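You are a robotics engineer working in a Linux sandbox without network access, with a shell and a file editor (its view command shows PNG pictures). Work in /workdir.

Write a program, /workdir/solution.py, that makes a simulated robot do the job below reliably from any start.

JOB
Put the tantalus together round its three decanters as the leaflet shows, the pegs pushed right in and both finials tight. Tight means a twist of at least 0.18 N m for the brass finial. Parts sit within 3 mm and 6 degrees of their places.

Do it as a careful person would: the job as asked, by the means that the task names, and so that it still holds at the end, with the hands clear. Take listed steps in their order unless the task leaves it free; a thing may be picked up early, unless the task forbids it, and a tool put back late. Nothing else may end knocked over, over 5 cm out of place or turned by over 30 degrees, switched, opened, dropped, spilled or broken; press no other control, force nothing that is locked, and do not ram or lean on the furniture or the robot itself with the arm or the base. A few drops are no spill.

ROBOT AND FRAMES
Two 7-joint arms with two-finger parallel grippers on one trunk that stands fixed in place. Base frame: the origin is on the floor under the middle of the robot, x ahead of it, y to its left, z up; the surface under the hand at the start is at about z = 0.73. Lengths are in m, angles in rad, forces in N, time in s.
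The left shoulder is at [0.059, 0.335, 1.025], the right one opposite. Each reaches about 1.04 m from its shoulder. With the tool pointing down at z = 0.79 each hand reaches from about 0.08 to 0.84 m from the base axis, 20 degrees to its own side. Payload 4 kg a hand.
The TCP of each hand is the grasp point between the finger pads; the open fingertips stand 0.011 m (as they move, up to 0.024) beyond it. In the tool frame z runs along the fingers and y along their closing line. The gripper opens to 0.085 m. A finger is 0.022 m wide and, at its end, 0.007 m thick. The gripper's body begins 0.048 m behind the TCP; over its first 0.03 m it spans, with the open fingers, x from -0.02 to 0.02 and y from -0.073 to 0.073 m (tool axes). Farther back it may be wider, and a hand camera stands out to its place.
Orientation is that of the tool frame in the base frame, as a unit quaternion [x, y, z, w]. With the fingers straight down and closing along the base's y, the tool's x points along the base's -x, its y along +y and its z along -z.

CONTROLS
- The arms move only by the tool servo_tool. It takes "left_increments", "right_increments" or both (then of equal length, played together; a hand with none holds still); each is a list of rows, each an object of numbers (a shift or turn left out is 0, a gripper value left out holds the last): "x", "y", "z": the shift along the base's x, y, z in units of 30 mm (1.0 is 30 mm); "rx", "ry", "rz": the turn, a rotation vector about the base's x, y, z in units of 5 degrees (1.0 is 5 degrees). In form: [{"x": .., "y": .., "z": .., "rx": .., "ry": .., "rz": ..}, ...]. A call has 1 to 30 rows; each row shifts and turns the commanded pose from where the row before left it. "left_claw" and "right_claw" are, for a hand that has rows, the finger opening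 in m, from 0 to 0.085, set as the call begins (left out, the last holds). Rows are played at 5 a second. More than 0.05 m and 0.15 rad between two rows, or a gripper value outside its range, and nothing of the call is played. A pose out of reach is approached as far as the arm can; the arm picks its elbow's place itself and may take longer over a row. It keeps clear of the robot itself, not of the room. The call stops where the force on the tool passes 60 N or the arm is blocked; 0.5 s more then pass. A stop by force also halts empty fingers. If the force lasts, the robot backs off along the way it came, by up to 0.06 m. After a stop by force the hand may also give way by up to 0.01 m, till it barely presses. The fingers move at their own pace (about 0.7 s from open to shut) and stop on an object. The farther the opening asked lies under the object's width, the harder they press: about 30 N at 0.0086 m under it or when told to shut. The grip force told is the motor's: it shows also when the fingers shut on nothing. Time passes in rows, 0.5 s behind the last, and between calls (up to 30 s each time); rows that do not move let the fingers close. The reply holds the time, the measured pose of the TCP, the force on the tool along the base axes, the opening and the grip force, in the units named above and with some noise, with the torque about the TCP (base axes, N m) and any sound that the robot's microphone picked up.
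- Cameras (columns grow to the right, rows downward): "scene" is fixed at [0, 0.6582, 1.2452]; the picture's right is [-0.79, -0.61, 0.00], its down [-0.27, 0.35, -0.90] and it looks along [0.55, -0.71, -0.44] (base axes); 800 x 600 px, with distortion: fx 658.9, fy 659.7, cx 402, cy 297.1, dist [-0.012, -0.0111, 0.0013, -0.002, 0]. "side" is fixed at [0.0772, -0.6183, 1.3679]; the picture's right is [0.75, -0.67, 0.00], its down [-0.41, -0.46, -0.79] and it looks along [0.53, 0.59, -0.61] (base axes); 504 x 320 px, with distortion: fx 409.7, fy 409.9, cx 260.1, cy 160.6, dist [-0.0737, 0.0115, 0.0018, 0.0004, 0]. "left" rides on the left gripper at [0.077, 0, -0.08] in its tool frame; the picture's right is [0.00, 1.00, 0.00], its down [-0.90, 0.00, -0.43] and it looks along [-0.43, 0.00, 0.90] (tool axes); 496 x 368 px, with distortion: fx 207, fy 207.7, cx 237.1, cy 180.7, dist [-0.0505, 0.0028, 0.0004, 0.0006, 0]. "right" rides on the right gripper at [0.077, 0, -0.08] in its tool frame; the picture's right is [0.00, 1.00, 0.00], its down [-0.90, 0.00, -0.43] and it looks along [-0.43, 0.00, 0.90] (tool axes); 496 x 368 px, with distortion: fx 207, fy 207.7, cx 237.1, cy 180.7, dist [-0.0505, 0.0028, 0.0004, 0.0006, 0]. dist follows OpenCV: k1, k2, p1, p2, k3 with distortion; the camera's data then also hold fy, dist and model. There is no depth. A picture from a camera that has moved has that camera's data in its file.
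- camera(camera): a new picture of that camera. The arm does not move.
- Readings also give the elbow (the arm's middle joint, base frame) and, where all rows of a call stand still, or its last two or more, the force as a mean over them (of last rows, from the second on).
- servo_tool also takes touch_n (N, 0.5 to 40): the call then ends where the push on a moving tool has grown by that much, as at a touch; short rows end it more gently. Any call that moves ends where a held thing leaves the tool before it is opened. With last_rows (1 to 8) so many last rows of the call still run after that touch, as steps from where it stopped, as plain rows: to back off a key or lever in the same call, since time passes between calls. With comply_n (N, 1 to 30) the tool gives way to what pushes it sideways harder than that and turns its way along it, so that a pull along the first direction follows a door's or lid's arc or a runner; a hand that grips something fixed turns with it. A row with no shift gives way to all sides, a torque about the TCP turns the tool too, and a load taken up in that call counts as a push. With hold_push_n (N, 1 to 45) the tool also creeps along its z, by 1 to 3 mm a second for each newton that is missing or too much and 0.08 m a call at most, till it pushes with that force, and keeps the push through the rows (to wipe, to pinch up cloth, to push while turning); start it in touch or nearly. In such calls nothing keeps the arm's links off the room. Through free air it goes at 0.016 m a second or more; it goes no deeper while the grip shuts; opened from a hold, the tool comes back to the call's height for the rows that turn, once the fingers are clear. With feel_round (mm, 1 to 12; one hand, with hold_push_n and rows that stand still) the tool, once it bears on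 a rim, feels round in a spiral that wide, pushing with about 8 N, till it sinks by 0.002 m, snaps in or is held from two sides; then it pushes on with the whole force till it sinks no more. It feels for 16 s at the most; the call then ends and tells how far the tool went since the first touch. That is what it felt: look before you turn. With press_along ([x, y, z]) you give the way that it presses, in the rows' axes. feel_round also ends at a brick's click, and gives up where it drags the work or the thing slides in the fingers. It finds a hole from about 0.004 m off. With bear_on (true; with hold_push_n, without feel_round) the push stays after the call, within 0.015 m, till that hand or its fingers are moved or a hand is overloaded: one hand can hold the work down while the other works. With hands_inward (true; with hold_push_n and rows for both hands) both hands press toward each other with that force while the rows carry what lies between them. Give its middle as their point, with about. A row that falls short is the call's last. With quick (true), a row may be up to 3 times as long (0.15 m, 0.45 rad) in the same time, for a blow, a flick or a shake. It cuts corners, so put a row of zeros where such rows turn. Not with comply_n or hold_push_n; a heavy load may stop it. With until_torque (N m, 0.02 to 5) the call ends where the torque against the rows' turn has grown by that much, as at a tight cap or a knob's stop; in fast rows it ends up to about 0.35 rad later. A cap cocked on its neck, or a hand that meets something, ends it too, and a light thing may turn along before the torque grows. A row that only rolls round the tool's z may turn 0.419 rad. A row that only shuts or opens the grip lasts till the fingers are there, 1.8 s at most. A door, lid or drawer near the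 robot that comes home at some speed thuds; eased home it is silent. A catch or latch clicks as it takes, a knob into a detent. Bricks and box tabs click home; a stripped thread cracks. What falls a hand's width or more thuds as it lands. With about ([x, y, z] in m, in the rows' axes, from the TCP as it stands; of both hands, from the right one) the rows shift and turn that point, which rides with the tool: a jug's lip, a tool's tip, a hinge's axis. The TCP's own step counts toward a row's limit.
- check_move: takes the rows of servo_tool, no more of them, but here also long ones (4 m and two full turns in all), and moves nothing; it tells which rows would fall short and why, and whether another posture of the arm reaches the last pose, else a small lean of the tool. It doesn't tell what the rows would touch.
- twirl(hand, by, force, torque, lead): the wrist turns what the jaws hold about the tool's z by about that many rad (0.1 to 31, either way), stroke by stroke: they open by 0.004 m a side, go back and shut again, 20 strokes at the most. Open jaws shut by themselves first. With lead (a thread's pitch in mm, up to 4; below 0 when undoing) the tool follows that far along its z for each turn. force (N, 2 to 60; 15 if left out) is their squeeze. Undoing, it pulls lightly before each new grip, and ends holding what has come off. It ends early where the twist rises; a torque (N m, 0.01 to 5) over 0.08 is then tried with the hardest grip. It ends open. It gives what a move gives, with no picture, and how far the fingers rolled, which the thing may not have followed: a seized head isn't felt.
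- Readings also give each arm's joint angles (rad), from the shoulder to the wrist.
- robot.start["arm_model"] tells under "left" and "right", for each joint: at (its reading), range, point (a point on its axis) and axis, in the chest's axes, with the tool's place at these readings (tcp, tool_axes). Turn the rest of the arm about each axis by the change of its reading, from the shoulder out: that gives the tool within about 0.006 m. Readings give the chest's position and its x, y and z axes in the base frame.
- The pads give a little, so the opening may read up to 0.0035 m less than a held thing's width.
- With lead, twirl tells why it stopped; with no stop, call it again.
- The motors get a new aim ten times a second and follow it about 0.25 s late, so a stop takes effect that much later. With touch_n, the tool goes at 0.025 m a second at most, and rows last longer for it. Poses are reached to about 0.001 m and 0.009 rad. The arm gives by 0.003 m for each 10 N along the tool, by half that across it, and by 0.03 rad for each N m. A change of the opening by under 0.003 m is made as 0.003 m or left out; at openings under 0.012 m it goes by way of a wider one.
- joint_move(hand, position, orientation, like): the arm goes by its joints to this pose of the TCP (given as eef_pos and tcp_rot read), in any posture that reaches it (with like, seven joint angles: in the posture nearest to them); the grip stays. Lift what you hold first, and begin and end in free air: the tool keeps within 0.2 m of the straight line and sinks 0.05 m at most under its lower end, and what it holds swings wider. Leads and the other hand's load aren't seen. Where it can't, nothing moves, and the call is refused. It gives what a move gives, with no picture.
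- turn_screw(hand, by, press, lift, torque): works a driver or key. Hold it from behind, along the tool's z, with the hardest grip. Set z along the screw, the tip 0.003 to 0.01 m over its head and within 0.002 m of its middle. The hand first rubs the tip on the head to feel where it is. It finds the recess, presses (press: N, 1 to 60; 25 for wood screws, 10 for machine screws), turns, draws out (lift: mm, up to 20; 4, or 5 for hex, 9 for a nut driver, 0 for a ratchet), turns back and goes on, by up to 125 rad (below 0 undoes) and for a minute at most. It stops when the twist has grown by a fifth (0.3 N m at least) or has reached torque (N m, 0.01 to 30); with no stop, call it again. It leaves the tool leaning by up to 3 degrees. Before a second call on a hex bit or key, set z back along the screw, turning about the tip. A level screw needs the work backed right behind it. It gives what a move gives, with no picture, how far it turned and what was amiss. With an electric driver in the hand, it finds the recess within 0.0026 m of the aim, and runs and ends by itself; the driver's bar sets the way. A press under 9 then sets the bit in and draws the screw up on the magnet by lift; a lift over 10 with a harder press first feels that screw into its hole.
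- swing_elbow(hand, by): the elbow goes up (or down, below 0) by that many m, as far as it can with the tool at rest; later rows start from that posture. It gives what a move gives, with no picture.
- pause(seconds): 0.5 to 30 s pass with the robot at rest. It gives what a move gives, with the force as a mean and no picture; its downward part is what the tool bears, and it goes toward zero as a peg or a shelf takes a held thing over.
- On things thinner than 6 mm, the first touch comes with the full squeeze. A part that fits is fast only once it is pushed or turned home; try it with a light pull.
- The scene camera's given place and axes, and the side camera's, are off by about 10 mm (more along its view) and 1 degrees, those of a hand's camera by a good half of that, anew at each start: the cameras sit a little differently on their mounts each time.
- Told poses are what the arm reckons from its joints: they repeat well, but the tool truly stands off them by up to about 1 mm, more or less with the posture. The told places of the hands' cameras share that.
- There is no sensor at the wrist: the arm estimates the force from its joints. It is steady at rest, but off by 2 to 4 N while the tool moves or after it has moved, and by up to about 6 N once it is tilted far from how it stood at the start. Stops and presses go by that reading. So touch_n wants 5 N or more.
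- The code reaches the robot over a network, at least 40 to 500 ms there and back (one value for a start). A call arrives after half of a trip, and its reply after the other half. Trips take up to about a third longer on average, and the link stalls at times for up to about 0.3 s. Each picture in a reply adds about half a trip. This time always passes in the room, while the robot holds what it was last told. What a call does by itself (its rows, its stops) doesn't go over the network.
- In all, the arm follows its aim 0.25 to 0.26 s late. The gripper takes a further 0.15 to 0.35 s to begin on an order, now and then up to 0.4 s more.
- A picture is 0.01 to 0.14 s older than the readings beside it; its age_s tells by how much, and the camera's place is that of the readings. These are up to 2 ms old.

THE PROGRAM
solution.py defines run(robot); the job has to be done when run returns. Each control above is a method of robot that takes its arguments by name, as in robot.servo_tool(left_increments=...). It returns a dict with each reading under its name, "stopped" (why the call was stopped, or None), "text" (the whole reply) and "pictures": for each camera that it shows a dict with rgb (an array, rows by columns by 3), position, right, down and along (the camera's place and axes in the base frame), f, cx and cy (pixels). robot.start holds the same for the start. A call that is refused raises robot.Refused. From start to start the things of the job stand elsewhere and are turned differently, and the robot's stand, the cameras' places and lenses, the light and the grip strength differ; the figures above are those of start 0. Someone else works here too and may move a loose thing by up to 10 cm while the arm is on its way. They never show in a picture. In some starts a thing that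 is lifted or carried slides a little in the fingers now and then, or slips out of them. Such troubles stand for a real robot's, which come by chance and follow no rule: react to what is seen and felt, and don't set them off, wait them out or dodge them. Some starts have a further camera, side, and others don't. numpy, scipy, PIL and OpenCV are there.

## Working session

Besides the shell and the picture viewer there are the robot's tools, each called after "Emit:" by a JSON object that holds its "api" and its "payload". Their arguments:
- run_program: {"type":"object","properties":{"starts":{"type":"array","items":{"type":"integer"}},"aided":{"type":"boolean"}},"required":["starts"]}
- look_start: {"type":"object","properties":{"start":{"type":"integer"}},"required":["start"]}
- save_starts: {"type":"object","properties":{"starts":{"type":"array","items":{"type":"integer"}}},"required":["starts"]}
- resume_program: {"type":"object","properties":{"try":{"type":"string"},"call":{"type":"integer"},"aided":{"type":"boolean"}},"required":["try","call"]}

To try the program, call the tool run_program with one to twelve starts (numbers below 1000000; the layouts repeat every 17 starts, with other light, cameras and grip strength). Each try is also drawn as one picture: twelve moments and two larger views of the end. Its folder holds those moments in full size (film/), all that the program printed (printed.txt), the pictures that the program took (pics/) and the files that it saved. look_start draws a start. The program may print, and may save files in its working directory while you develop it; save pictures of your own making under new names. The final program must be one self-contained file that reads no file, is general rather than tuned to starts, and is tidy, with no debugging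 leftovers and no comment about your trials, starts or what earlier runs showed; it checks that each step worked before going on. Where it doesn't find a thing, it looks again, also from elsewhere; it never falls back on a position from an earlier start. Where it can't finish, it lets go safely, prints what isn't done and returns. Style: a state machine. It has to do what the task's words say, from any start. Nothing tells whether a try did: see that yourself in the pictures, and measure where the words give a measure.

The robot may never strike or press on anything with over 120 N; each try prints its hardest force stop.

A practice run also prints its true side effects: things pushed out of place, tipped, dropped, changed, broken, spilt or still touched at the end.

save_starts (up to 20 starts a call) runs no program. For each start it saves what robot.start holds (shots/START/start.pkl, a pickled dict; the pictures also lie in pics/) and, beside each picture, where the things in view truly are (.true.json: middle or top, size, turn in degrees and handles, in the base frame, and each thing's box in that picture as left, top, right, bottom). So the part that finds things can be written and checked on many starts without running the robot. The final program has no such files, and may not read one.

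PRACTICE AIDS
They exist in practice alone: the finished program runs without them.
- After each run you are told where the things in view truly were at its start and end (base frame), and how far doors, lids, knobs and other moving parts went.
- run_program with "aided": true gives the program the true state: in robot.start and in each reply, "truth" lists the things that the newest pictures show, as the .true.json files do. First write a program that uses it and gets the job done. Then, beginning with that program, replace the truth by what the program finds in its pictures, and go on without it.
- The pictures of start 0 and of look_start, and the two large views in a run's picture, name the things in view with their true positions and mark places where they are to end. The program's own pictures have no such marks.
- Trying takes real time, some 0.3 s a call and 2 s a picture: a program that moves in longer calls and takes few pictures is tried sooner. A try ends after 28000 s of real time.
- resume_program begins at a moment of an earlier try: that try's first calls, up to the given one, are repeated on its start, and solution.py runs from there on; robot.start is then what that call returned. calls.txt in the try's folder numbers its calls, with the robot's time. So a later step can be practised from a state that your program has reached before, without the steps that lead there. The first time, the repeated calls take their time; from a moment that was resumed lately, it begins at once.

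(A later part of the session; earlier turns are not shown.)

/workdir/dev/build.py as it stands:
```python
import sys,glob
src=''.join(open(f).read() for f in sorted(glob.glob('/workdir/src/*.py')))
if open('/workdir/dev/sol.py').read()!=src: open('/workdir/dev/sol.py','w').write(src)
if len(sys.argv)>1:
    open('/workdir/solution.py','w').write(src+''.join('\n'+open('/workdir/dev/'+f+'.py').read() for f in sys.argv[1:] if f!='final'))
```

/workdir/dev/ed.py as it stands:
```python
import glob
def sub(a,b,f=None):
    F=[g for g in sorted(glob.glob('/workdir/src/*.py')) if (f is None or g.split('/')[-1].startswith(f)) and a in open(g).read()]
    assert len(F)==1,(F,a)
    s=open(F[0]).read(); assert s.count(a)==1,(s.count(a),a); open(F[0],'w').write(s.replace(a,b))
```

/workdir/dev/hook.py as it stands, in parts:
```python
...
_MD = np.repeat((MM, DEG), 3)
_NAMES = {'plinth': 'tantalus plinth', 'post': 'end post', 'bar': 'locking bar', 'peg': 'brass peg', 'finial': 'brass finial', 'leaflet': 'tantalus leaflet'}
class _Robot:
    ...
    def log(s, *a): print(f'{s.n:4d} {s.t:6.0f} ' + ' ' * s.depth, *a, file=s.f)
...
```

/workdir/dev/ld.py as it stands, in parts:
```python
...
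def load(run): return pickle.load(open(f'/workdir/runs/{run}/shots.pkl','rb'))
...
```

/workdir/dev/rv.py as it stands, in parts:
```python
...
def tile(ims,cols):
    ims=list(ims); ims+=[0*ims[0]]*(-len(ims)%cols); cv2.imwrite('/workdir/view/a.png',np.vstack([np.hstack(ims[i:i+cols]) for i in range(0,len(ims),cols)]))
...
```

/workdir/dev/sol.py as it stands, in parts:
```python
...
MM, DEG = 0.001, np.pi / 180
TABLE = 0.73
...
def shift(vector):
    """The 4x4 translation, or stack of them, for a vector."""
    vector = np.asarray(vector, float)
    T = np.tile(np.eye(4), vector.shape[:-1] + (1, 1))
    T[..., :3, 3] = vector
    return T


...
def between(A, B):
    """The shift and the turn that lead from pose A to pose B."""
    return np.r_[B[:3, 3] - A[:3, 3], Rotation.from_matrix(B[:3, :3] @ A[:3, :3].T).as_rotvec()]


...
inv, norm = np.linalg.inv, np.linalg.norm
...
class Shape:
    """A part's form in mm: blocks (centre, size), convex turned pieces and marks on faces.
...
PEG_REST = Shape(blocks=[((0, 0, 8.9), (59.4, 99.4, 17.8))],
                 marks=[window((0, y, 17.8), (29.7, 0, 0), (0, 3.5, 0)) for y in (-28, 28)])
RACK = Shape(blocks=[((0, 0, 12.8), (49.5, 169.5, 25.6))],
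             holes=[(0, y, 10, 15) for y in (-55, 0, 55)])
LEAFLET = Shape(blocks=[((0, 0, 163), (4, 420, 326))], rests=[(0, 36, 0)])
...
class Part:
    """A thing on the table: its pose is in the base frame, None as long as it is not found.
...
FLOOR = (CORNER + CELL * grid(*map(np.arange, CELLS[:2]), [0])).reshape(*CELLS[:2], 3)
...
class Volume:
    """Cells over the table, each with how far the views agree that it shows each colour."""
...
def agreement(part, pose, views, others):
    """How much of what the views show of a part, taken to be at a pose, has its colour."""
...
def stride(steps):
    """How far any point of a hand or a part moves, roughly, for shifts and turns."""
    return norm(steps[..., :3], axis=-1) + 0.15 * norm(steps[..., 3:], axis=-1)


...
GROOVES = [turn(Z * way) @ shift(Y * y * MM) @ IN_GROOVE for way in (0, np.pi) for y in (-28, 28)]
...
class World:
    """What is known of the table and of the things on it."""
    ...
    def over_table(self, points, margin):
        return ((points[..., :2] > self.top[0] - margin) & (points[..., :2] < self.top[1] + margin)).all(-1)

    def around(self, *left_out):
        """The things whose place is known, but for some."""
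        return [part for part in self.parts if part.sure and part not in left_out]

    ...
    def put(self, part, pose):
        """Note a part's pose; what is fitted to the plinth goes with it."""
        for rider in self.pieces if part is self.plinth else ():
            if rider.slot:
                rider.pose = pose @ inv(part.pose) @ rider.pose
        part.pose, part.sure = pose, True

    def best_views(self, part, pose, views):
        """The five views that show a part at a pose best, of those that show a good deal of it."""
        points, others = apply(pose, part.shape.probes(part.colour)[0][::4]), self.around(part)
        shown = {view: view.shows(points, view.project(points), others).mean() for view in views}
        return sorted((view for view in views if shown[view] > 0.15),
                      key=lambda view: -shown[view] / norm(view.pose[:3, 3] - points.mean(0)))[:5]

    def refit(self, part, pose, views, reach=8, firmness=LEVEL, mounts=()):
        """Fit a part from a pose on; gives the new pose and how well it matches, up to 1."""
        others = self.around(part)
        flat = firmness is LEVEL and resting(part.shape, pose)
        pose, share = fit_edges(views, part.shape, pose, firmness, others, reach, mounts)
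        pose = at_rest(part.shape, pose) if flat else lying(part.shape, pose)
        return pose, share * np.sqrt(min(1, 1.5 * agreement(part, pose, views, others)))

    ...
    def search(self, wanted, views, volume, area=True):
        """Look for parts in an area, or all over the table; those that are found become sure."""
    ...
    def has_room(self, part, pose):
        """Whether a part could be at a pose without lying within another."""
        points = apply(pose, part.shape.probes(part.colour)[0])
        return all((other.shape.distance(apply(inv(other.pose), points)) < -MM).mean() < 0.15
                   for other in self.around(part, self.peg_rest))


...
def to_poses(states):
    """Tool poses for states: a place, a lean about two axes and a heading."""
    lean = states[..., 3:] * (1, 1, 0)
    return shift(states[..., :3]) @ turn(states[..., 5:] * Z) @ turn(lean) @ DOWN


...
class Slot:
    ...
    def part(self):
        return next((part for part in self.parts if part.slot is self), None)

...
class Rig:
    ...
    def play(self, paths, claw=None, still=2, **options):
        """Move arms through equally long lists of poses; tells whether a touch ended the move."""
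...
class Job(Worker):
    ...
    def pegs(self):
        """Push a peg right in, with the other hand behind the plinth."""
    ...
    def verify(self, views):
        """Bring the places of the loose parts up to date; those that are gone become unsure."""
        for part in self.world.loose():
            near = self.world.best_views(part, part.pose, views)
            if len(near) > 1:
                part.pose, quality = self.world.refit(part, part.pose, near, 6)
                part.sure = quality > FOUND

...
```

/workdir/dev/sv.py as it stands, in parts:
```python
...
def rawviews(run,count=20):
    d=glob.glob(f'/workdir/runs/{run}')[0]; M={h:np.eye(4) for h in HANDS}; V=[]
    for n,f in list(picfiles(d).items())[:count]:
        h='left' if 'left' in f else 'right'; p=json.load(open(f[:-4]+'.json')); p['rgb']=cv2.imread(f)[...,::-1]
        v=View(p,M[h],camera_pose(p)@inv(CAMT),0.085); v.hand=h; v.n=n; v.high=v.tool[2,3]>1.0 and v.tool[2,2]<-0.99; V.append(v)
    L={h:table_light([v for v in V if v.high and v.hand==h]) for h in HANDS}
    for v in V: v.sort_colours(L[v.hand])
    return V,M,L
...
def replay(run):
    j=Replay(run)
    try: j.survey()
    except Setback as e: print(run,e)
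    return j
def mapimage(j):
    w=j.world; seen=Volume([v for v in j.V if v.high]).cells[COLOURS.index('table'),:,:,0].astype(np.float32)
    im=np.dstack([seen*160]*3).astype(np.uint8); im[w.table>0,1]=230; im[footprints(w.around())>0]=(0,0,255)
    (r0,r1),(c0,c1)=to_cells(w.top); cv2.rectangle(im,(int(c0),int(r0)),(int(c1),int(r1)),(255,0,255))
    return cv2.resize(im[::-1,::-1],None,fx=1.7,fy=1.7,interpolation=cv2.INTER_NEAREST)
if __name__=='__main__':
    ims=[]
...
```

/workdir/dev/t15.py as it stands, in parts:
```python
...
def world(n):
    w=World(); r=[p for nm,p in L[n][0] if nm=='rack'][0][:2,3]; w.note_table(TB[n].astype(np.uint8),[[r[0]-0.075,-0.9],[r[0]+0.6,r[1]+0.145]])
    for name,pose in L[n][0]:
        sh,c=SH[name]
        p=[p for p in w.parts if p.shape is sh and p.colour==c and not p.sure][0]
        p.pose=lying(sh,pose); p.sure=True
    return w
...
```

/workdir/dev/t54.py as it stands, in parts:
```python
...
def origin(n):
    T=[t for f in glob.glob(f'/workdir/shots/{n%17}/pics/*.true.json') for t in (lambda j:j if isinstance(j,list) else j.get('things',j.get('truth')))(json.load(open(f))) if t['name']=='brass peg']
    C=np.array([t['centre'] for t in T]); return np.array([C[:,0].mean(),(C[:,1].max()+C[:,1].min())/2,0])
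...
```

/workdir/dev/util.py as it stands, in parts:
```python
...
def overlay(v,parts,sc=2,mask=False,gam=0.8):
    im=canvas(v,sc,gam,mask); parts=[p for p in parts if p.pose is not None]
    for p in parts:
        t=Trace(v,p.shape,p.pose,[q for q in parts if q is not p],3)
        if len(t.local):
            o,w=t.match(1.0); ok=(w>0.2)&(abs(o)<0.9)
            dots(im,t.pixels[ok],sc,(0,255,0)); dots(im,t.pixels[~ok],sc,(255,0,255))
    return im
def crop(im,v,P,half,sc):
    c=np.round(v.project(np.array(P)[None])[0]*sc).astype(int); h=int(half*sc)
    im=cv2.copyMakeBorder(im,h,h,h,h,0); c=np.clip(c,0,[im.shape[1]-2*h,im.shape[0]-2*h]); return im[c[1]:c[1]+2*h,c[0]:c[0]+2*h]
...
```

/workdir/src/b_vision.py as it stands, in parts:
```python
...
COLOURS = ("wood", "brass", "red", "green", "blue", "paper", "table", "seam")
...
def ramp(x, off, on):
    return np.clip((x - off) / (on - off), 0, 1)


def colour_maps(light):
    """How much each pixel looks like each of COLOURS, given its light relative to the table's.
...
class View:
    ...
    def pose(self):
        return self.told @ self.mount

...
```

```bash
cd /workdir/dev && grep -n "^LEAFLET\|^RACK\|^HAND\b\|^HAND \|^PEG_REST" -A2 ../src/a_geometry.py && sed -n '/^class Shape/,/def distance/p' ../src/a_geometry.py
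for r in "27 SETBACK" "30 SETBACK" "33 SETBACK"; do set -- $r; grep -n -B5 "$2" ../runs/023_start$1/log.txt | cut -c1-175; done
```

```text
298:PEG_REST = Shape(blocks=[((0, 0, 8.9), (59.4, 99.4, 17.8))],
299-                 marks=[window((0, y, 17.8), (29.7, 0, 0), (0, 3.5, 0)) for y in (-28, 28)])
300:RACK = Shape(blocks=[((0, 0, 12.8), (49.5, 169.5, 25.6))],
301-             holes=[(0, y, 10, 15) for y in (-55, 0, 55)])
302:LEAFLET = Shape(blocks=[((0, 0, 163), (4, 420, 326))], rests=[(0, 36, 0)])
303:HAND = Shape(
304-    blocks=[((0, 0, -8), (24, 70, 64)), ((0, 0, -65), (44, 146, 70)), ((70, 0, -125), (60, 90, 90))],
305-    turned=[(UPRIGHT, [(-360, 50), (-90, 50)])])
class Shape:
    """A part's form in mm: blocks (centre, size), convex turned pieces and marks on faces.

    holes (x, y, radius, height of the floor) are sunk into the first block, and the edges
    of the last are rounded by fillet. rests lists how the part can lie on a level top,
    as turns from upright: first the usual way, then one that will do for a stop.
    """

    def __init__(self, blocks=(), turned=(), marks=(), holes=(), fillet=0, rests=((0, 0, 0),)):
        self.round, self.holes = not blocks, np.reshape(holes, (-1, 4)) * MM
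        marks = [*marks, *(ring((x, y, blocks[0][1][2]), radius) for x, y, radius, _ in holes)]
        self.blocks = [(np.array(c) * MM, np.array(size) * MM / 2) for c, size in blocks]
        self.turned = [(T, np.array(profile) * MM) for T, profile in turned]
        self.clouds = [hoops(T, *profile.T, 48) for T, profile in self.turned]
        edges = [np.zeros((0, 12)), *marks, *(block_edges(*block) for block in self.blocks)]
        self.fixed_edges = np.vstack(edges)
        self.fillets = np.zeros((len(self.fixed_edges), 1))
        self.fillets[-len(edges[-1]):] = fillet * MM
        solids = [np.r_[centre, half, 0] for centre, half in self.blocks]
        for T, profile in self.turned:
            for (z0, r0), (z1, r1) in zip(profile, profile[1:]):
                slices = max(1, round(abs(r1 - r0) / (4 * MM)))
                for at in (np.arange(slices) + 0.5) / slices:
                    r = r0 + at * (r1 - r0)
                    half = np.abs(T[:3, :3] @ (r, r, (z1 - z0) / slices / 2))
                    centre = T[:3, 3] + T[:3, 2] * (z0 + at * (z1 - z0))
                    solids.append(np.r_[centre, half, r * round(abs(T[2, 2]))])
        self.solids = np.array(solids)
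        self.low = (self.solids[:, :3] - self.solids[:, 3:6]).min(0)
        self.high = (self.solids[:, :3] + self.solids[:, 3:6]).max(0)
        self.middle, self.half = (self.low + self.high) / 2, (self.high - self.low) / 2
        self.skin = self.skin_points()
        self.spins = turn(np.outer(np.arange(0, 360, 15 if self.round else 180) * DEG, Z))
        self.rests = [turn(np.array(vector) * DEG) for vector in rests]
        for T in self.rests:
            T[:3, 3] = -T[:3, :3] @ self.middle
            T[2, 3] -= apply(T, self.skin)[:, 2].min()

    def skin_points(self):
        points = [block_edges(*block)[::2, :3] for block in self.blocks]
        points += [centre + half * grid(*[(-1, 1)] * 3) for centre, half in self.blocks]
        for T, profile in self.turned:
            heights = np.union1d(profile[:, 0], np.arange(*profile[[0, -1], 0], 20 * MM))
            points.append(hoops(T, heights, np.interp(heights, *profile.T), 8))
        return np.vstack(points)

    def distance(self, points):
88- 142    224  POSTS cpu 26
89- 143    224   take post right [ 714. -332.  763.    0.   -0.  160.] -> [ 655. -645.  763.    0.    0.   30.] stop
90- 144    229    SWING right [1.76, 1.57, 1.35, 1.5, -0.15, 0.42, -1.52] -> [1.3, 1.13, 0.28, 1.48, 1.48, 1.01, -2.57] elbow [0.166, 0.036, 1.203] None
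91- 146    234    go r [ 714 -332  818    0    0  160] n3 5s twist 149/160 bend 1.21 q [-0.173, 1.08, -0.464, 0.895, 0.426, 1.246, -0.545]
92- 147    234    fit post q 0.00 x1 d [ 2.2  0.9  0.   0.  -0.  -0.8] err [59.8  2.6  0. ] tilt 90/90
93: 147    234   SETBACK the post is not where it was
--
116- 181    293  POSTS cpu 30
117- 182    293   take post right [ 629. -325.  760.    0.  -42.  341.] -> [ 592. -149.  850.    0.   48.  170.] 
118- 184    300    go r [ 594 -313  802    0  -42  341] n2 7s twist 192/194 bend 0.56 q [0.264, 0.728, 0.03, 2.192, 2.4, 0.541, 0.206]
119- 185    300    fit post q 0.42 x1 d [-3.2 -3.4  0.   0.   0.  -0.3] err [-23.7   3.2   0. ] tilt 90/90
120- 190    306    fit post q 0.42 x1 d [1.6 4.8 0.  0.  0.  3.6] err [-22.1   8.1   0. ] tilt 90/90
121: 190    306   SETBACK the post is not where it was
--
288- 473    750    fit green stopper held q 1.00 x1 d [0. 0. 0. 0. 0. 0.] err [ 0.8 -0.9 -0.1] tilt 0/0
289- 474    752    lower F [-0.2 -0.7  0. ]
290- 477    757     -> [ 0.4  0.1 -0.1 -0.1 -0.2  0. ] F [ 0.  -0.   0.8]
291- 480    761    fit green stopper q 0.88 x1 d [ 0.4 -0.9  0.   0.   0.  -0. ] err [ 0.9 -1.9  0. ] tilt 0/0
292- 480    761  PEGS cpu 45
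293: 480    761   SETBACK the hands don't get at the peg
55-  74    133   SWING left [0.8, 0.87, 0.67, 1.21, -0.53, 1.23, -1.18] -> [0.8, 0.87, 0.66, 1.21, -0.52, 1.23, -1.19] elbow [0.291, 0.104, 1.295] None
56-  76    138   go l [ 430  469 1050    0    0   80] n2 6s twist 56/60 bend 1.32 q [-0.148, 0.209, 0.269, 1.614, -0.058, 1.319, 2.169]
57-  77    138   take bar right [760.  42. 789.  28.  -0. 269.] -> [ 597. -446.  789.   28.   -0.  150.] stop
58-  79    144    go r [734  42 836  28   0 270] n2 5s twist 226/221 bend 0.79 q [0.667, 1.035, 0.136, 0.963, 0.236, 0.763, 0.805]
59-  80    144    fit bar q 0.00 x1 d [-0.8 -0.9  0.   0.   0.  -0.8] err [51.2 14.5  0. ] tilt 0/0 yaw 88.6/-89.0
60:  80    144   SETBACK the bar is not where it was
--
240- 392    670    fit peg q 0.85 x2 d [-0.   0.  -0.1 -0.   0.   0.4] err [ 0.8 -0.   0.4] tilt 90/90
241- 397    679    -> w 15.2 F [-0.1 -0.1  1.6]
242- 399    682   go l [ 481 -134  763   15  -19    6] n3 4s twist 88/78 bend 1.16 q [0.878, 1.145, -0.382, 1.019, 0.808, 1.26, 1.614]
243- 400    682   fit plinth q 0.96 x1 d [1.4 0.6 0.  0.  0.  0.2] err [ 0.7  0.8 -0.1] tilt 0/0 yaw -81.2/-81.0
244- 400    682   back_up 
245: 400    682   SETBACK the other hand does not get behind the plinth
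296- 469    898   take blue decanter left [666. 169. 867.   0.  15. 120.] -> [ 579. -156.  887.    0.   15.  119.] 
297- 471    906    go l [659 183 919   0  15 120] n3 7s twist 123/122 bend 1.02 q [0.105, 0.717, -0.059, 1.258, -0.195, 1.012, 0.998]
298- 472    906    fit blue decanter q 1.19 x1 d [-0.3 -0.5  0.   0.   0.  -0. ] err [-0.7 -0.2 -0. ] tilt 0/0
299- 478    916    fit blue decanter q 1.25 x2 d [0.1 0.2 0.  0.  0.  0. ] err [-0.6  0.  -0. ] tilt 0/0
300- 480    921    STOPPED stopped in row 5 (left hand): the held thing left the tool; the commanded pose is now the measured one
301: 480    921   SETBACK the blue decanter slipped out of the fingers
--
334- 535   1020     -> [ 0.5 -0.6  5.   0.2 -0.3  0.1] F [-0.4  1.7 -0.8]
335- 536   1020    fit blue decanter held q 1.00 x1 d [0. 0. 0. 0. 0. 0.] err [-0.6 -0.2 -1.6] tilt 0/1
336- 539   1026   measure 
337- 539   1026    fit blue decanter q 1.26 x1 d [-1.6 -2.8  6.8  3.3 -0.4 -0. ] err [-2.9  2.   3.8] tilt 3/5
338- 539   1026    -> out 6.8
339: 539   1026   SETBACK the blue decanter does not sit right
```

```bash
cd /workdir/dev && cat > e3.py <<'EOF'
from ed import sub
sub('''def colour_maps(light):
    """How much each pixel looks like each of COLOURS, given its light relative to the table's.

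    A seam is an edge between two faces of pale wood. The last map tells how far a pixel
    can be trusted: not where it is black or glaring.
    """
''','''def colour_maps(light, clipped):
    """How much each pixel looks like each of COLOURS, given its light relative to the table's.

    clipped tells which channels are overexposed. A seam is an edge between two faces of pale
    wood. The last map tells how far a pixel can be trusted: not where it is black or glaring.
    """
''')
sub('''    table = ramp(abs(warm), 0.25, 0.15) * ramp(abs(yellow), 0.4, 0.25)
''','''    table = (ramp(np.where(clipped[..., 0], warm, abs(warm)), 0.25, 0.15)
             * ramp(np.where(clipped[..., 1], yellow, abs(yellow)), 0.4, 0.25))
    trust = ramp(level, -4, -3.3) * ramp(level, 1, 0.6).clip(0.2)
''')
sub('''            table * ramp(level, -1.4, -0.9),
            ramp(slope, 0.04, 0.2) * cv2.erode(table * ramp(level, -2.6, -2), np.ones((5, 5))),
            ramp(level, -4, -3.3) * ramp(level, 1, 0.6).clip(0.2)]
    return np.dstack(maps)
''','''            ramp(slope, 0.04, 0.2) * cv2.erode(table * ramp(level, -2.6, -2), np.ones((5, 5)))]
    return np.dstack([*(trust * maps), table * ramp(level, -1.4, -0.9), trust])
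''')
sub('''"paper", "table", "seam")''','''"paper", "seam", "table")''')
sub('''        """Keep the colour maps, each weighted by the last, which is the trust in a pixel."""
        maps = colour_maps(self.light / table_light)
        maps[..., -1] *= self.open
        maps[..., :-1] *= maps[..., -1:]
        self.colours = (maps * 255).astype(np.uint8)
''','''        maps = colour_maps(self.light / table_light, cv2.blur(self.rgb, (3, 3)) > 240)
        self.colours = (255 * maps * self.open[..., None]).astype(np.uint8)
''')
# lamps
sub('''HAND = Shape(
''','''LAMPS = Shape(blocks=[((520, -870, 470), (330, 360, 340))])
HAND = Shape(
''')
sub('''        self.peg_rest = Part("peg rest", PEG_REST, "seam")
        self.fixtures = [Part("leaflet", LEAFLET, "paper"), Part("rack", RACK, "seam"), self.peg_rest]
''','''        self.peg_rest, self.lamps = Part("peg rest", PEG_REST, "seam"), Part("wall lamps", LAMPS, "brass")
        self.fixtures = [Part("leaflet", LEAFLET, "paper"), Part("rack", RACK, "seam"), self.peg_rest, self.lamps]
''')
sub('''        """Add to what is known of the table: the mask of its free cells and its corners."""
''','''        """Add to what is known of the table: the mask of its free cells and its corners.

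        The wall lamps that overhang it are counted from its near left corner.
        """
''')
sub('''        self.table |= bare & self.over_table(FLOOR, 0.01)
''','''        self.table |= bare & self.over_table(FLOOR, 0.01)
        self.put(self.lamps, shift([*self.top.diagonal(), TABLE]))
''')
# retrace
sub('''        self.play({arm: poses}, claw=claw, still=1)
        if stride''','''        try:
            self.play({arm: poses}, claw=claw, still=1)
        except Blocked:
            reached = np.argmin([stride(between(arm.pose, pose)) for pose in poses])
            self.play({arm: [*poses[:reached][::-1], to_poses(path[0])]})
            raise
        if stride''')
sub('''        """Travel along a path of states, easing into each corner."""''','''        """Travel along a path of states, easing into each corner; a blocked arm goes back."""''')
sub('''            return "seek" if part.sure else "survey"''','''            return "seek" if part.sure and part.snags % 3 != 2 else "survey"''')
EOF
python3 e3.py; cat > t55.py <<'EOF'
from sv import *
TR={}
def truth(n):
    T={}
    for f in glob.glob(f'/workdir/shots/{n%17}/pics/*.true.json'):
        j=json.load(open(f))
        for t in (j if isinstance(j,list) else j.get('things',j.get('truth'))): T[t['name'],tuple(np.round(t['centre'],2))]=t
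    return list(T.values())
NM={'plinth': 'tantalus plinth', 'post': 'end post', 'bar': 'locking bar', 'peg': 'brass peg', 'finial': 'brass finial', 'leaflet': 'tantalus leaflet'}
from t15 import world as trueworld
if __name__=='__main__':
  runs=sorted(sum((glob.glob('/workdir/runs/'+a) for a in sys.argv[2:]),[]))[slice(*eval(sys.argv[1]))]
  for d in runs:
    run=os.path.basename(d); j=replay(run); w=j.world; n=int(run.split('start')[1]); W=trueworld(n%17); out=[]
    cv2.imwrite(f'/tmp/map_{run}.png',cv2.putText(mapimage(j).copy(),run,(4,14),0,0.5,(255,255,255)))
    for p in w.parts:
        if p is w.lamps: continue
        if not p.sure: out.append(f'{p.name} MISSING'); continue
        e=min(norm(q.centre-p.centre) for q in W.parts if q.name==p.name)/MM
        q=w.refit(p,p.pose,w.best_views(p,p.pose,j.V),4)[1]
        if e>(15 if p.shape is LEAFLET else 4) or q<(0.42 if p.colour=='seam' else 0.56): out.append(f'{p.name} e{e:.0f} q{q:.2f}')
    o=(W.pegs[0].centre+W.pegs[1].centre)[:2]/2
    print(run,((w.top.diagonal()-o)/MM).round(),'; '.join(out),flush=True)
EOF
cat t15.py | head -20
```

```text
from maps import *
L=pickle.load(open('layouts.pkl','rb')); TB=pickle.load(open('tables.pkl','rb'))
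SH['peg rest']=(PEG_REST,'seam'); SH['rack']=(RACK,'seam')
def world(n):
    w=World(); r=[p for nm,p in L[n][0] if nm=='rack'][0][:2,3]; w.note_table(TB[n].astype(np.uint8),[[r[0]-0.075,-0.9],[r[0]+0.6,r[1]+0.145]])
    for name,pose in L[n][0]:
        sh,c=SH[name]
        p=[p for p in w.parts if p.shape is sh and p.colour==c and not p.sure][0]
        p.pose=lying(sh,pose); p.sure=True
    return w
if __name__=='__main__':
  print(len(BACKSTOPS))
  for n in range(17):
    w=world(n); S=leaflet(w); t=time.time()
    try: P=work_pose(w,S)
    except Setback as e: print(n,e); continue
    fx=w.fixtures
    print(n,w.plinth.pose[:2,3],(between(w.plinth.pose,P)/MD)[[0,1,5]],round(time.time()-t,1),[(round(float(T[0][0]),2),T[0][1],len(T)) for T in (teams(s,P,fx) for s in S['pegs'])])
```

```bash
cd /workdir/dev && cat > svall.sh <<'EOF'
cd /workdir/dev; python3 build.py; (OMP_NUM_THREADS=1 python3 t55.py 0,None,2 "$@" > /tmp/s1.txt 2>&1 & sleep 3; OMP_NUM_THREADS=1 python3 t55.py 1,None,2 "$@" > /tmp/s2.txt 2>&1; wait); cat /tmp/s1.txt /tmp/s2.txt | cut -c1-220 | sort
EOF
time bash svall.sh '02[123]_*'
```

```text
021_start14 [-95. 355.] peg e1 q0.54
021_start15 [-100.  355.] peg rest e0 q0.39
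021_start2 [-95. 360.] peg rest e0 q0.39
021_start4 [-100.  355.] peg rest e1 q0.37
021_start5 [-100.  355.] peg rest e0 q0.42
021_start9 [-105.  355.] 
022_start14 [-95. 355.] peg rest e1 q0.42; peg e1 q0.53
022_start15 [-100.  355.] 
022_start17 [-95. 355.] 
022_start18 [-100.  350.] peg rest e1 q0.35
022_start20 [-100.  360.] 
022_start23 [-100.  355.] peg rest MISSING; peg MISSING; peg MISSING; finial e6 q0.51
022_start23 not found: peg, peg
022_start24 [-100.  355.] 
022_start25 [-95. 360.] 
023_start22 [-105.  360.] peg rest e1 q0.33
023_start27 [-100.  355.] 
023_start28 [-95. 370.] peg rest e2 q0.38
023_start29 [-90. 360.] 
023_start30 [-95. 360.] 
023_start33 [-90. 360.] 
023_start37 [-100.  355.] 
023_start40 [-95. 360.] peg rest e1 q0.38
real	4m46.447s
user	8m58.316s
sys	0m1.549s
```

```bash
cd /workdir/dev && cat > t56.py <<'EOF'
from t55 import *
ims=[]
for run in sys.argv[1:]:
    j=replay(run); w=j.world; W=trueworld(int(run.split('start')[1])%17); p=w.peg_rest
    for q in w.pegs: q.sure=False
    near=w.best_views(p,W.peg_rest.pose,j.V); pose,q=w.refit(p,w.refit(p,W.peg_rest.pose,near)[0],near,4)
    print(run,q,agreement(p,pose,near,w.around(p)),between(W.peg_rest.pose,pose)/MM); p.pose=pose; p.sure=True
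    for g in GROOVES:
        k=w.pegs[0]; nv=w.best_views(k,pose@g,j.V); P,qq=w.refit(k,w.refit(k,pose@g,nv)[0],nv,4); print('  peg',round(qq,2),round(agreement(k,P,nv,w.around(k)),2))
    for v in (near+near)[:5]: ims.append(crop(overlay(v,[p],2,gam=1.3),v,p.centre,80,2))
tile(ims,5)
EOF
python3 t56.py 022_start23 023_start22 022_start18
```

```text
022_start23 not found: peg, peg
022_start23 0.31872874142946955 0.1415125941454243 [-0.52  0.62  0.    0.    0.    2.49]
  peg 0.79 0.76
  peg 0.79 0.86
  peg 0.5 0.47
  peg 0.5 0.44
023_start22 0.3507186333352125 0.13278151405414726 [ 0.28  0.42  0.    0.    0.   -1.91]
  peg 0.71 0.8
  peg 0.66 0.71
  peg 0.32 0.29
  peg 0.5 0.5
022_start18 0.34146250177098325 0.15649841213484034 [-1.15 -0.11  0.    0.    0.   -2.93]
  peg 0.57 0.64
  peg 0.87 0.83
  peg 0.49 0.41
  peg 0.39 0.33
```

View /workdir/view/a.png

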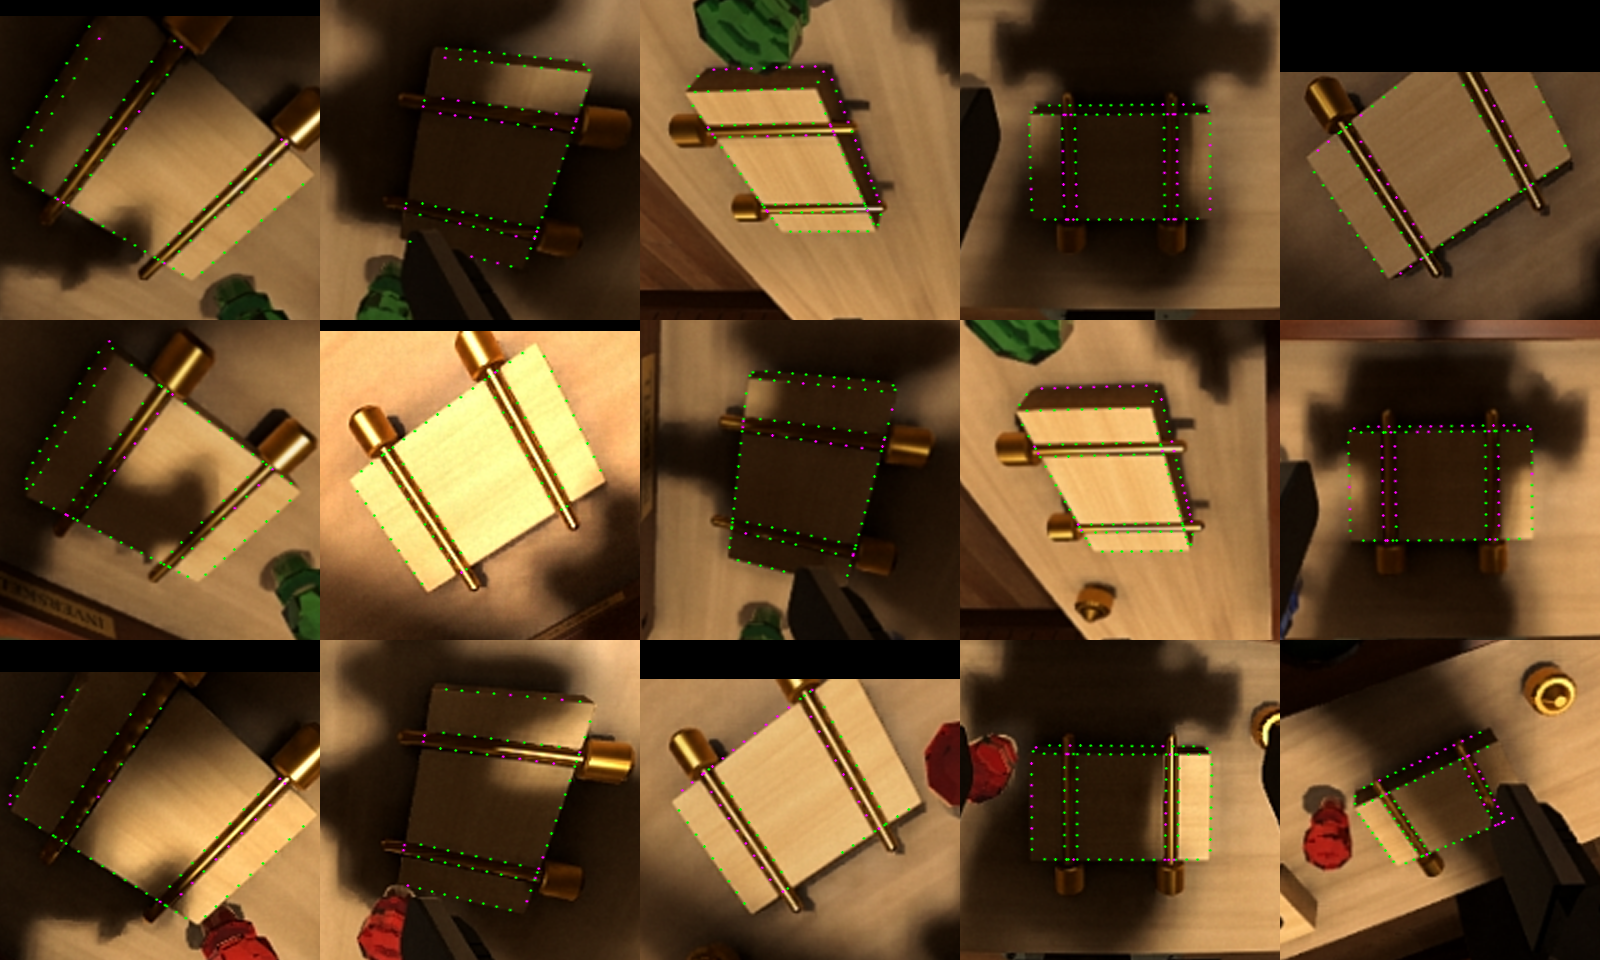

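```bash
cd /workdir/dev && cat > t57.py <<'EOF'
from t55 import *
import sol
for d in sorted(glob.glob('/workdir/runs/02[123]_*'))[int(sys.argv[1])::2]:
    run=os.path.basename(d); W=trueworld(int(run.split('start')[1])%17); LOG=[]
    old=World.refit
    def refit(s,part,pose,views,reach=8,*a,**k):
        P,q=old(s,part,pose,views,reach,*a,**k)
        if part.colour=='seam' and reach==4 and s.has_room(part,P):
            ag=agreement(part,P,views,s.around(part)); t=[t for t in W.parts if t.name==part.name][0]
            LOG.append((part.name,norm(t.pose[:2,3]-P[:2,3])<0.004,round(float(q/max(1e-6,min(1,1.5*ag))**.5),2),round(float(ag),2)))
        return P,q
    World.refit=refit; j=replay(run); World.refit=old
    print(run[-10:],*[f"{n} T{max([l[2:] for l in LOG if l[0]==n and l[1]],default=None)} F{sorted([l[2:] for l in LOG if l[0]==n and not l[1]])[-2:]}" for n in ('peg rest','rack')],flush=True)
EOF
(OMP_NUM_THREADS=1 python3 t57.py 0 > /tmp/s1.txt 2>&1 & sleep 3; OMP_NUM_THREADS=1 python3 t57.py 1 > /tmp/s2.txt 2>&1; wait); cat /tmp/s1.txt /tmp/s2.txt | tr -d ','
```

```text
21_start14 peg rest T(0.8 0.2) F[(0.4 0.21) (0.41 0.06)] rack T(0.7 0.41) F[(0.43 0.33) (0.45 0.33)]
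021_start2 peg rest T(0.72 0.18) F[(0.46 0.1) (0.47 0.21)] rack T(0.71 0.59) F[(0.5 0.5) (0.51 0.42)]
021_start5 peg rest T(0.76 0.2) F[(0.36 0.11) (0.37 0.19)] rack T(0.82 0.57) F[(0.55 0.32) (0.55 0.44)]
22_start14 peg rest T(0.72 0.21) F[(0.34 0.24) (0.39 0.06)] rack T(0.73 0.36) F[(0.43 0.33) (0.49 0.3)]
22_start17 peg rest T(0.8 0.34) F[(0.39 0.12) (0.41 0.09)] rack T(0.78 0.49) F[(0.52 0.39) (0.59 0.36)]
22_start20 peg rest T(0.85 0.29) F[(0.36 0.19) (0.37 0.08)] rack T(0.77 0.48) F[(0.55 0.32) (0.56 0.3)]
22_start24 peg rest T(0.81 0.3) F[(0.35 0.09) (0.41 0.09)] rack T(0.73 0.5) F[(0.49 0.35) (0.51 0.4)]
23_start22 peg rest T(0.79 0.13) F[(0.41 0.12) (0.42 0.12)] rack T(0.8 0.59) F[(0.52 0.36) (0.53 0.49)]
23_start28 peg rest T(0.6 0.27) F[(0.43 0.25) (0.44 0.25)] rack T(0.72 0.52) F[(0.54 0.37) (0.54 0.38)]
23_start30 peg rest T(0.79 0.33) F[(0.35 0.06) (0.53 0.28)] rack T(0.7 0.37) F[(0.51 0.24) (0.58 0.29)]
23_start37 peg rest T(0.73 0.35) F[(0.34 0.17) (0.35 0.09)] rack T(0.76 0.49) F[(0.48 0.41) (0.54 0.34)]
21_start15 peg rest T(0.74 0.17) F[(0.39 0.18) (0.47 0.18)] rack T(0.76 0.52) F[(0.52 0.39) (0.55 0.34)]
021_start4 peg rest T(0.7 0.18) F[(0.45 0.1) (0.45 0.17)] rack T(0.75 0.5) F[(0.5 0.38) (0.51 0.4)]
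021_start9 peg rest T(0.77 0.32) F[(0.36 0.09) (0.41 0.06)] rack T(0.76 0.51) F[(0.55 0.33) (0.57 0.38)]
22_start15 peg rest T(0.76 0.21) F[(0.48 0.03) (0.53 0.27)] rack T(0.77 0.53) F[(0.51 0.3) (0.56 0.35)]
22_start18 peg rest T(0.72 0.17) F[(0.41 0.14) (0.49 0.15)] rack T(0.77 0.42) F[(0.5 0.28) (0.54 0.35)]
022_start23 not found: peg peg
22_start23 peg rest T(0.69 0.15) F[(0.36 0.32) (0.39 0.07)] rack T(0.8 0.54) F[(0.5 0.37) (0.53 0.42)]
22_start25 peg rest T(0.81 0.32) F[(0.51 0.28) (0.52 0.28)] rack T(0.78 0.43) F[(0.56 0.33) (0.57 0.35)]
23_start27 peg rest T(0.61 0.33) F[(0.34 0.24) (0.4 0.25)] rack T(0.78 0.4) F[(0.53 0.27) (0.58 0.31)]
23_start29 peg rest T(0.82 0.31) F[(0.39 0.18) (0.44 0.09)] rack T(0.79 0.38) F[(0.27 0.16) (0.53 0.34)]
23_start33 peg rest T(0.69 0.3) F[(0.34 0.29) (0.38 0.26)] rack T(0.71 0.58) F[(0.5 0.45) (0.51 0.47)]
23_start40 peg rest T(0.7 0.18) F[(0.38 0.2) (0.47 0.16)] rack T(0.79 0.53) F[(0.52 0.42) (0.52 0.44)]
```

```bash
cd /workdir/dev && cat > e4.py <<'EOF'
from ed import sub
sub('''        return pose, share * np.sqrt(min(1, 1.5 * agreement(part, pose, views, others)))
''','''        enough = 0.25 if part.colour == "seam" else 0.67
        return pose, share * np.sqrt(min(1, agreement(part, pose, views, others) / enough))
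''')
sub('''            self.verify(views)
            world.search([part for part in world.parts if not part.sure], views, Volume(views))
''','''            self.verify(views)
            world.peg_rest.sure &= all(peg.pose is not None for peg in world.pegs)
            world.search([part for part in world.parts if not part.sure], views, Volume(views))
''')
EOF
python3 e4.py; grep -n -B7 "did not get the finial" ../runs/022_start18/log.txt | cut -c1-170; grep -n "      finial" ../runs/022_start18/log.txt | cut -c1-150;  python3 - <<'EOF'
import re,glob
rows=[]
for f in sorted(glob.glob('/workdir/runs/02[1-3]*/log.txt')):
    for l in open(f):
        m=re.search(r'fit (finial|peg|\w+ stopper) q (\S+) x(\d).*err \[(.*?)\] tilt (\S+)',l)
        if m:
            e=[float(x) for x in m[4].split()]; d=(e[0]**2+e[1]**2)**.5
            if d>2.6 and float(m[2])>0.35 and 'start23' not in f: rows.append((f[14:25],l.split()[0],m[1],m[2],m[3],e,m[5]))
for r in rows: print(*r)
EOF
```

```text
620- 945   1641  FINIALS cpu 59
621- 947   1646   go l [ 430  470 1050    0    0   80] n2 4s twist 66/60 bend 1.33 q [-0.77, 0.257, -0.517, 1.585, 0.122, 1.333, 1.984]
622- 948   1646   take finial right [ 551. -360.  759.    0.    0.  270.] -> [ 625. -210.  966.    0.    0.  273.] 
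623- 949   1647    SWING right [-1.01, 0.34, -0.89, 1.58, 0.26, 1.36, 1.84] -> [-0.89, 0.29, -0.69, 1.58, 0.18, 1.35, 1.92] elbow [0.128, -0.425, 1.429] None
624- 951   1650    go r [ 550 -360  814    0    0  270] n2 3s twist 252/273 bend 0.77 q [-0.354, 0.757, -0.475, 1.656, 0.442, 0.834, 1.265]
625- 952   1650    fit finial q 0.79 x1 d [ 0.  -0.1  0.   0.   0.   0. ] err [-1.2  0.3  0. ] tilt 0/0
626- 957   1657    fit finial q 0.30 x2 d [0.1 0.1 0.  0.  0.  0. ] err [-44.1  57.4   0. ] tilt 0/0
627: 959   1662   SETBACK the fingers did not get the finial
49:      finial True [ 578.4 -148.5  743. ] err [-0.6 -0.5  0. ] tilt 0/0
50:      finial True [ 481.7 -311.   743. ] err [-1.3 -1.   0. ] tilt 0/0
021_start14 600 peg 1.00 1 [-8.9, -1.0, -1.7] 88/90
021_start14 945 green stopper 0.43 1 [-109.9, -76.3, 0.0] 0/94
021_start14 1074 green stopper 0.48 1 [-19.7, -13.2, 0.0] 0/94
021_start14 1076 green stopper 0.50 1 [-19.4, -17.0, 0.0] 0/94
021_start14 1081 green stopper 0.70 1 [-19.3, -17.3, 0.0] 0/94
021_start14 1091 green stopper 0.47 1 [-21.0, -28.0, 0.0] 0/94
021_start14 1096 green stopper 0.51 1 [-20.9, -27.2, 0.0] 0/94
021_start14 1109 green stopper 0.65 1 [-17.0, -14.5, 0.0] 0/94
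021_start14 1114 green stopper 0.55 1 [-16.7, -13.6, 0.0] 0/94
021_start14 1126 green stopper 0.45 1 [-19.6, -19.7, 0.0] 0/94
021_start14 1131 green stopper 0.45 1 [-19.3, -19.2, 0.0] 0/94
021_start14 1144 green stopper 0.56 1 [-18.4, -15.1, 0.0] 0/94
021_start14 1146 green stopper 0.47 1 [-18.1, -14.0, 0.0] 0/94
021_start14 1159 green stopper 0.49 1 [-20.3, -20.4, 1.0] 0/95
021_start14 1162 green stopper 0.66 1 [-20.3, -20.5, 1.0] 0/95
021_start14 1175 green stopper 0.69 1 [-18.9, -14.6, 1.0] 0/95
021_start14 1180 green stopper 0.36 1 [-18.4, -13.5, 1.0] 0/95
021_start14 1193 green stopper 0.55 1 [-17.0, -14.7, 0.0] 0/95
021_start15 304 peg 0.83 1 [2.1, 1.9, 0.5] 90/90
021_start15 494 peg 0.71 1 [3.3, 0.2, 0.2] 90/89
021_start15 1195 finial 0.61 1 [4.0, 5.0, -0.2] 139/139
021_start15 1200 finial 0.63 1 [4.3, 5.4, -0.2] 139/139
021_start15 1205 finial 0.61 1 [3.1, 4.3, -0.2] 139/139
021_start15 1211 finial 0.56 2 [3.2, 4.1, -0.2] 139/139
021_start4/ 429 peg 0.38 1 [-3.8, 0.7, 1.8] 90/91
021_start5/ 375 peg 0.75 1 [-2.6, -0.5, 2.4] 90/91
022_start14 1014 peg 0.77 2 [2.8, -4.5, -1.5] 90/91
022_start15 471 peg 0.58 1 [3.1, -0.6, -0.6] 90/89
022_start20 717 peg 0.73 1 [3.2, 1.7, -0.0] 94/86
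022_start20 1109 peg 0.75 1 [2.8, 1.6, -0.0] 94/86
022_start20 1111 peg 0.80 1 [2.4, 1.5, -0.0] 94/86
022_start20 1117 peg 0.80 2 [2.4, 1.6, -0.0] 94/86
022_start20 1865 finial 0.73 1 [-2.7, -0.3, 0.0] 90/90
023_start27 375 peg 0.66 1 [-4.5, -0.3, 1.5] 90/90
```

```bash
cd /workdir && grep -n "take \|SETBACK\|MOVE_PLINTH\|fit plinth\|short" runs/023_start27/log.txt | sed -n '6,32p' | cut -c1-165; echo; grep -n "take \|SETBACK\|MOVE_PLINTH\|fit plinth\|short\|back_up" runs/023_start30/log.txt | sed -n '8,30p' | cut -c1-165
```

```text
89: 143    224   take post right [ 714. -332.  763.    0.   -0.  160.] -> [ 655. -645.  763.    0.    0.   30.] stop
93: 147    234   SETBACK the post is not where it was
117: 182    293   take post right [ 629. -325.  760.    0.  -42.  341.] -> [ 592. -149.  850.    0.   48.  170.] 
121: 190    306   SETBACK the post is not where it was
147: 229    383   take post right [ 671. -340.  763.    0.  -15.  161.] -> [ 652. -647.  763.    0.  -15.   30.] stop
159: 258    427   take post right [ 650. -648.  762.   -0.   25.  210.] -> [ 590. -148.  847.    0.  -65.  350.] 
169: 277    461     fit plinth q 0.39 x1 d [0.7 0.2 0.  0.  0.  0.1] err [ -5.2 -30.5  -0.1] tilt 0/0 yaw -99.4/-100.0
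172: 284    469     fit plinth q 0.47 x1 d [ 1.   1.6  0.   0.   0.  -0. ] err [ -4.2 -28.9  -0.1] tilt 0/0 yaw -99.5/-100.0
174: 289    474     fit plinth q 0.51 x2 d [-0.3  4.5  0.   0.   0.   0.1] err [ -4.6 -24.4  -0.1] tilt 0/0 yaw -99.4/-100.0
176: 292    478     fit plinth q 0.45 x3 d [ 0.2 -0.3  0.   0.   0.  -0.2] err [ -4.4 -24.7  -0.1] tilt 0/0 yaw -99.5/-100.0
182: 305    494     fit plinth q 0.55 x1 d [1.7 7.6 0.  0.  0.  0.1] err [ -2.7 -17.1  -0.1] tilt 0/0 yaw -99.4/-100.0
185: 309    497     fit plinth q 0.98 x1 d [ 2.6 16.4  0.   0.   0.  -0. ] err [-0.  -0.7 -0.1] tilt 0/0 yaw -99.4/-100.0
188: 312    499     fit plinth q 0.98 x1 d [-0.2 -0.1  0.   0.   0.  -0.1] err [-0.2 -0.8 -0.1] tilt 0/0 yaw -99.6/-100.0
193: 326    519    fit plinth q 0.95 x1 d [0.7 0.1 0.  0.  0.  0. ] err [ 0.5 -0.6 -0.1] tilt 0/0 yaw -99.5/-100.0
197: 326    519  MOVE_PLINTH cpu 39
199: 329    525   fit plinth q 0.84 x1 d [ 0.4  0.5  0.   0.   0.  -0. ] err [ 0.9 -0.2 -0.1] tilt 0/0 yaw -99.5/-100.0
200: 337    541   fit plinth q 0.83 x1 d [-1.3 -0.4  0.   0.   0.   0.3] err [ 0.3 -0.7 -0.1] tilt 0/0 yaw -87.3/-88.0
201: 337    541  MOVE_PLINTH cpu 40
203: 338    541   take red stopper right [453.  79. 778.   0.   0. 300.] -> [ 580. -360.  778.    0.    0.  300.] stop
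217: 372    590   take peg right [440.  37. 764. -30.  -9. 363.] -> [538.  88. 769.  -0. -10. 363.] 
225: 398    625   fit plinth q 0.92 x1 d [1.6 0.7 0.  0.  0.  0.1] err [ 1.8  0.  -0.1] tilt 0/0 yaw -87.2/-88.0
232: 403    636     fit plinth q 0.94 x1 d [ 0.1 -0.1  0.   0.   0.   0. ] err [ 1.9 -0.1 -0.1] tilt 0/0 yaw -87.2/-88.0
234: 408    641     fit plinth q 0.94 x2 d [-0.2  0.3  0.   0.   0.   0. ] err [ 1.7  0.2 -0.1] tilt 0/0 yaw -87.2/-88.0
255: 428    676     fit plinth q 0.93 x1 d [-3.6 -1.5  0.   0.   0.   1.2] err [ 2.1 -0.3 -0.1] tilt 0/0 yaw -86.0/-86.0
276: 452    718     fit plinth q 0.96 x1 d [ 0.4 -0.8  0.   0.   0.   1.4] err [ 2.5 -0.2 -0.1] tilt 0/0 yaw -84.6/-85.0
281: 457    728   take green stopper right [ 480. -134.  778.    0.    0.  330.] -> [ 640. -300.  778.    0.    0.  330.] stop
293: 480    761   SETBACK the hands don't get at the peg

139: 237    405     fit plinth q 0.92 x1 d [0.9 0.4 0.  0.  0.  0.1] err [ 0.8  0.1 -0.1] tilt 0/0 yaw -88.3/-88.0
141: 242    411     fit plinth q 0.94 x2 d [-0.  -0.1  0.   0.   0.  -0. ] err [ 0.8 -0.  -0.1] tilt 0/0 yaw -88.3/-88.0
143: 246    416     fit plinth q 0.95 x3 d [-0. -0.  0.  0.  0. -0.] err [ 0.8 -0.1 -0.1] tilt 0/0 yaw -88.4/-88.0
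148: 258    434    fit plinth q 0.98 x1 d [ 0.4 -0.1  0.   0.   0.  -0.1] err [ 1.2 -0.1 -0.1] tilt 0/0 yaw -88.4/-88.0
152: 258    434  MOVE_PLINTH cpu 35
154: 261    440   fit plinth q 0.85 x1 d [-1.1  0.5  0.   0.   0.   0.2] err [ 0.2  0.4 -0.1] tilt 0/0 yaw -88.2/-88.0
155: 271    458   fit plinth q 0.83 x1 d [ 0.4 -0.6  0.   0.   0.   0.1] err [-0.1  0.4 -0.1] tilt 0/0 yaw -84.6/-85.0
156: 271    458  MOVE_PLINTH cpu 36
158: 272    458   take blue stopper right [520. 143. 778.   0. -15. 360.] -> [ 549. -298.  778.    0.  -15.  285.] stop
171: 302    505   take peg right [437.  68. 761.   0. -20. 360.] -> [517. 140. 764.  -0. -20. 365.] 
177: 314    522   fit plinth q 0.93 x1 d [-0.4  0.1  0.   0.   0.   0.1] err [-0.5  0.5 -0.1] tilt 0/0 yaw -84.6/-85.0
178: 314    522   back_up 
184: 320    540     fit plinth q 0.96 x1 d [-1.1 -0.2  0.   0.   0.   0.2] err [-0.6  0.3 -0.1] tilt 0/0 yaw -84.4/-84.0
186: 325    546     fit plinth q 0.97 x2 d [ 0.2 -0.2  0.   0.   0.   0.3] err [-0.4  0.1 -0.1] tilt 0/0 yaw -84.1/-84.0
210: 354    596     fit plinth q 0.96 x1 d [-5.3 -1.8  0.   0.   0.   2.2] err [-0.7  0.3 -0.1] tilt 0/0 yaw -81.9/-82.0
232: 379    641     fit plinth q 0.97 x1 d [-1.  -0.   0.   0.   0.   0.5] err [-0.7  0.3 -0.1] tilt 0/0 yaw -81.4/-81.0
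237: 384    649   take peg left [436.  12. 761.  -0. -20.  -0.] -> [ 541. -125.  763.   15.  -20.    6.] 
243: 400    682   fit plinth q 0.96 x1 d [1.4 0.6 0.  0.  0.  0.2] err [ 0.7  0.8 -0.1] tilt 0/0 yaw -81.2/-81.0
244: 400    682   back_up 
245: 400    682   SETBACK the other hand does not get behind the plinth
261: 418    712   take green stopper right [528. -63. 778.   0.   0. 285.] -> [ 625. -345.  778.    0.    0.  285.] stop
273: 447    758   take peg right [ 607. -248.  756.   -0.    4.  329.] -> [ 475. -216.  756.    0.    4.  270.] stop
286: 474    798   take peg left [ 475. -213.  756.   -0.   -6.  270.] -> [ 549. -120.  767.   -0.  -10.    9.] 
```

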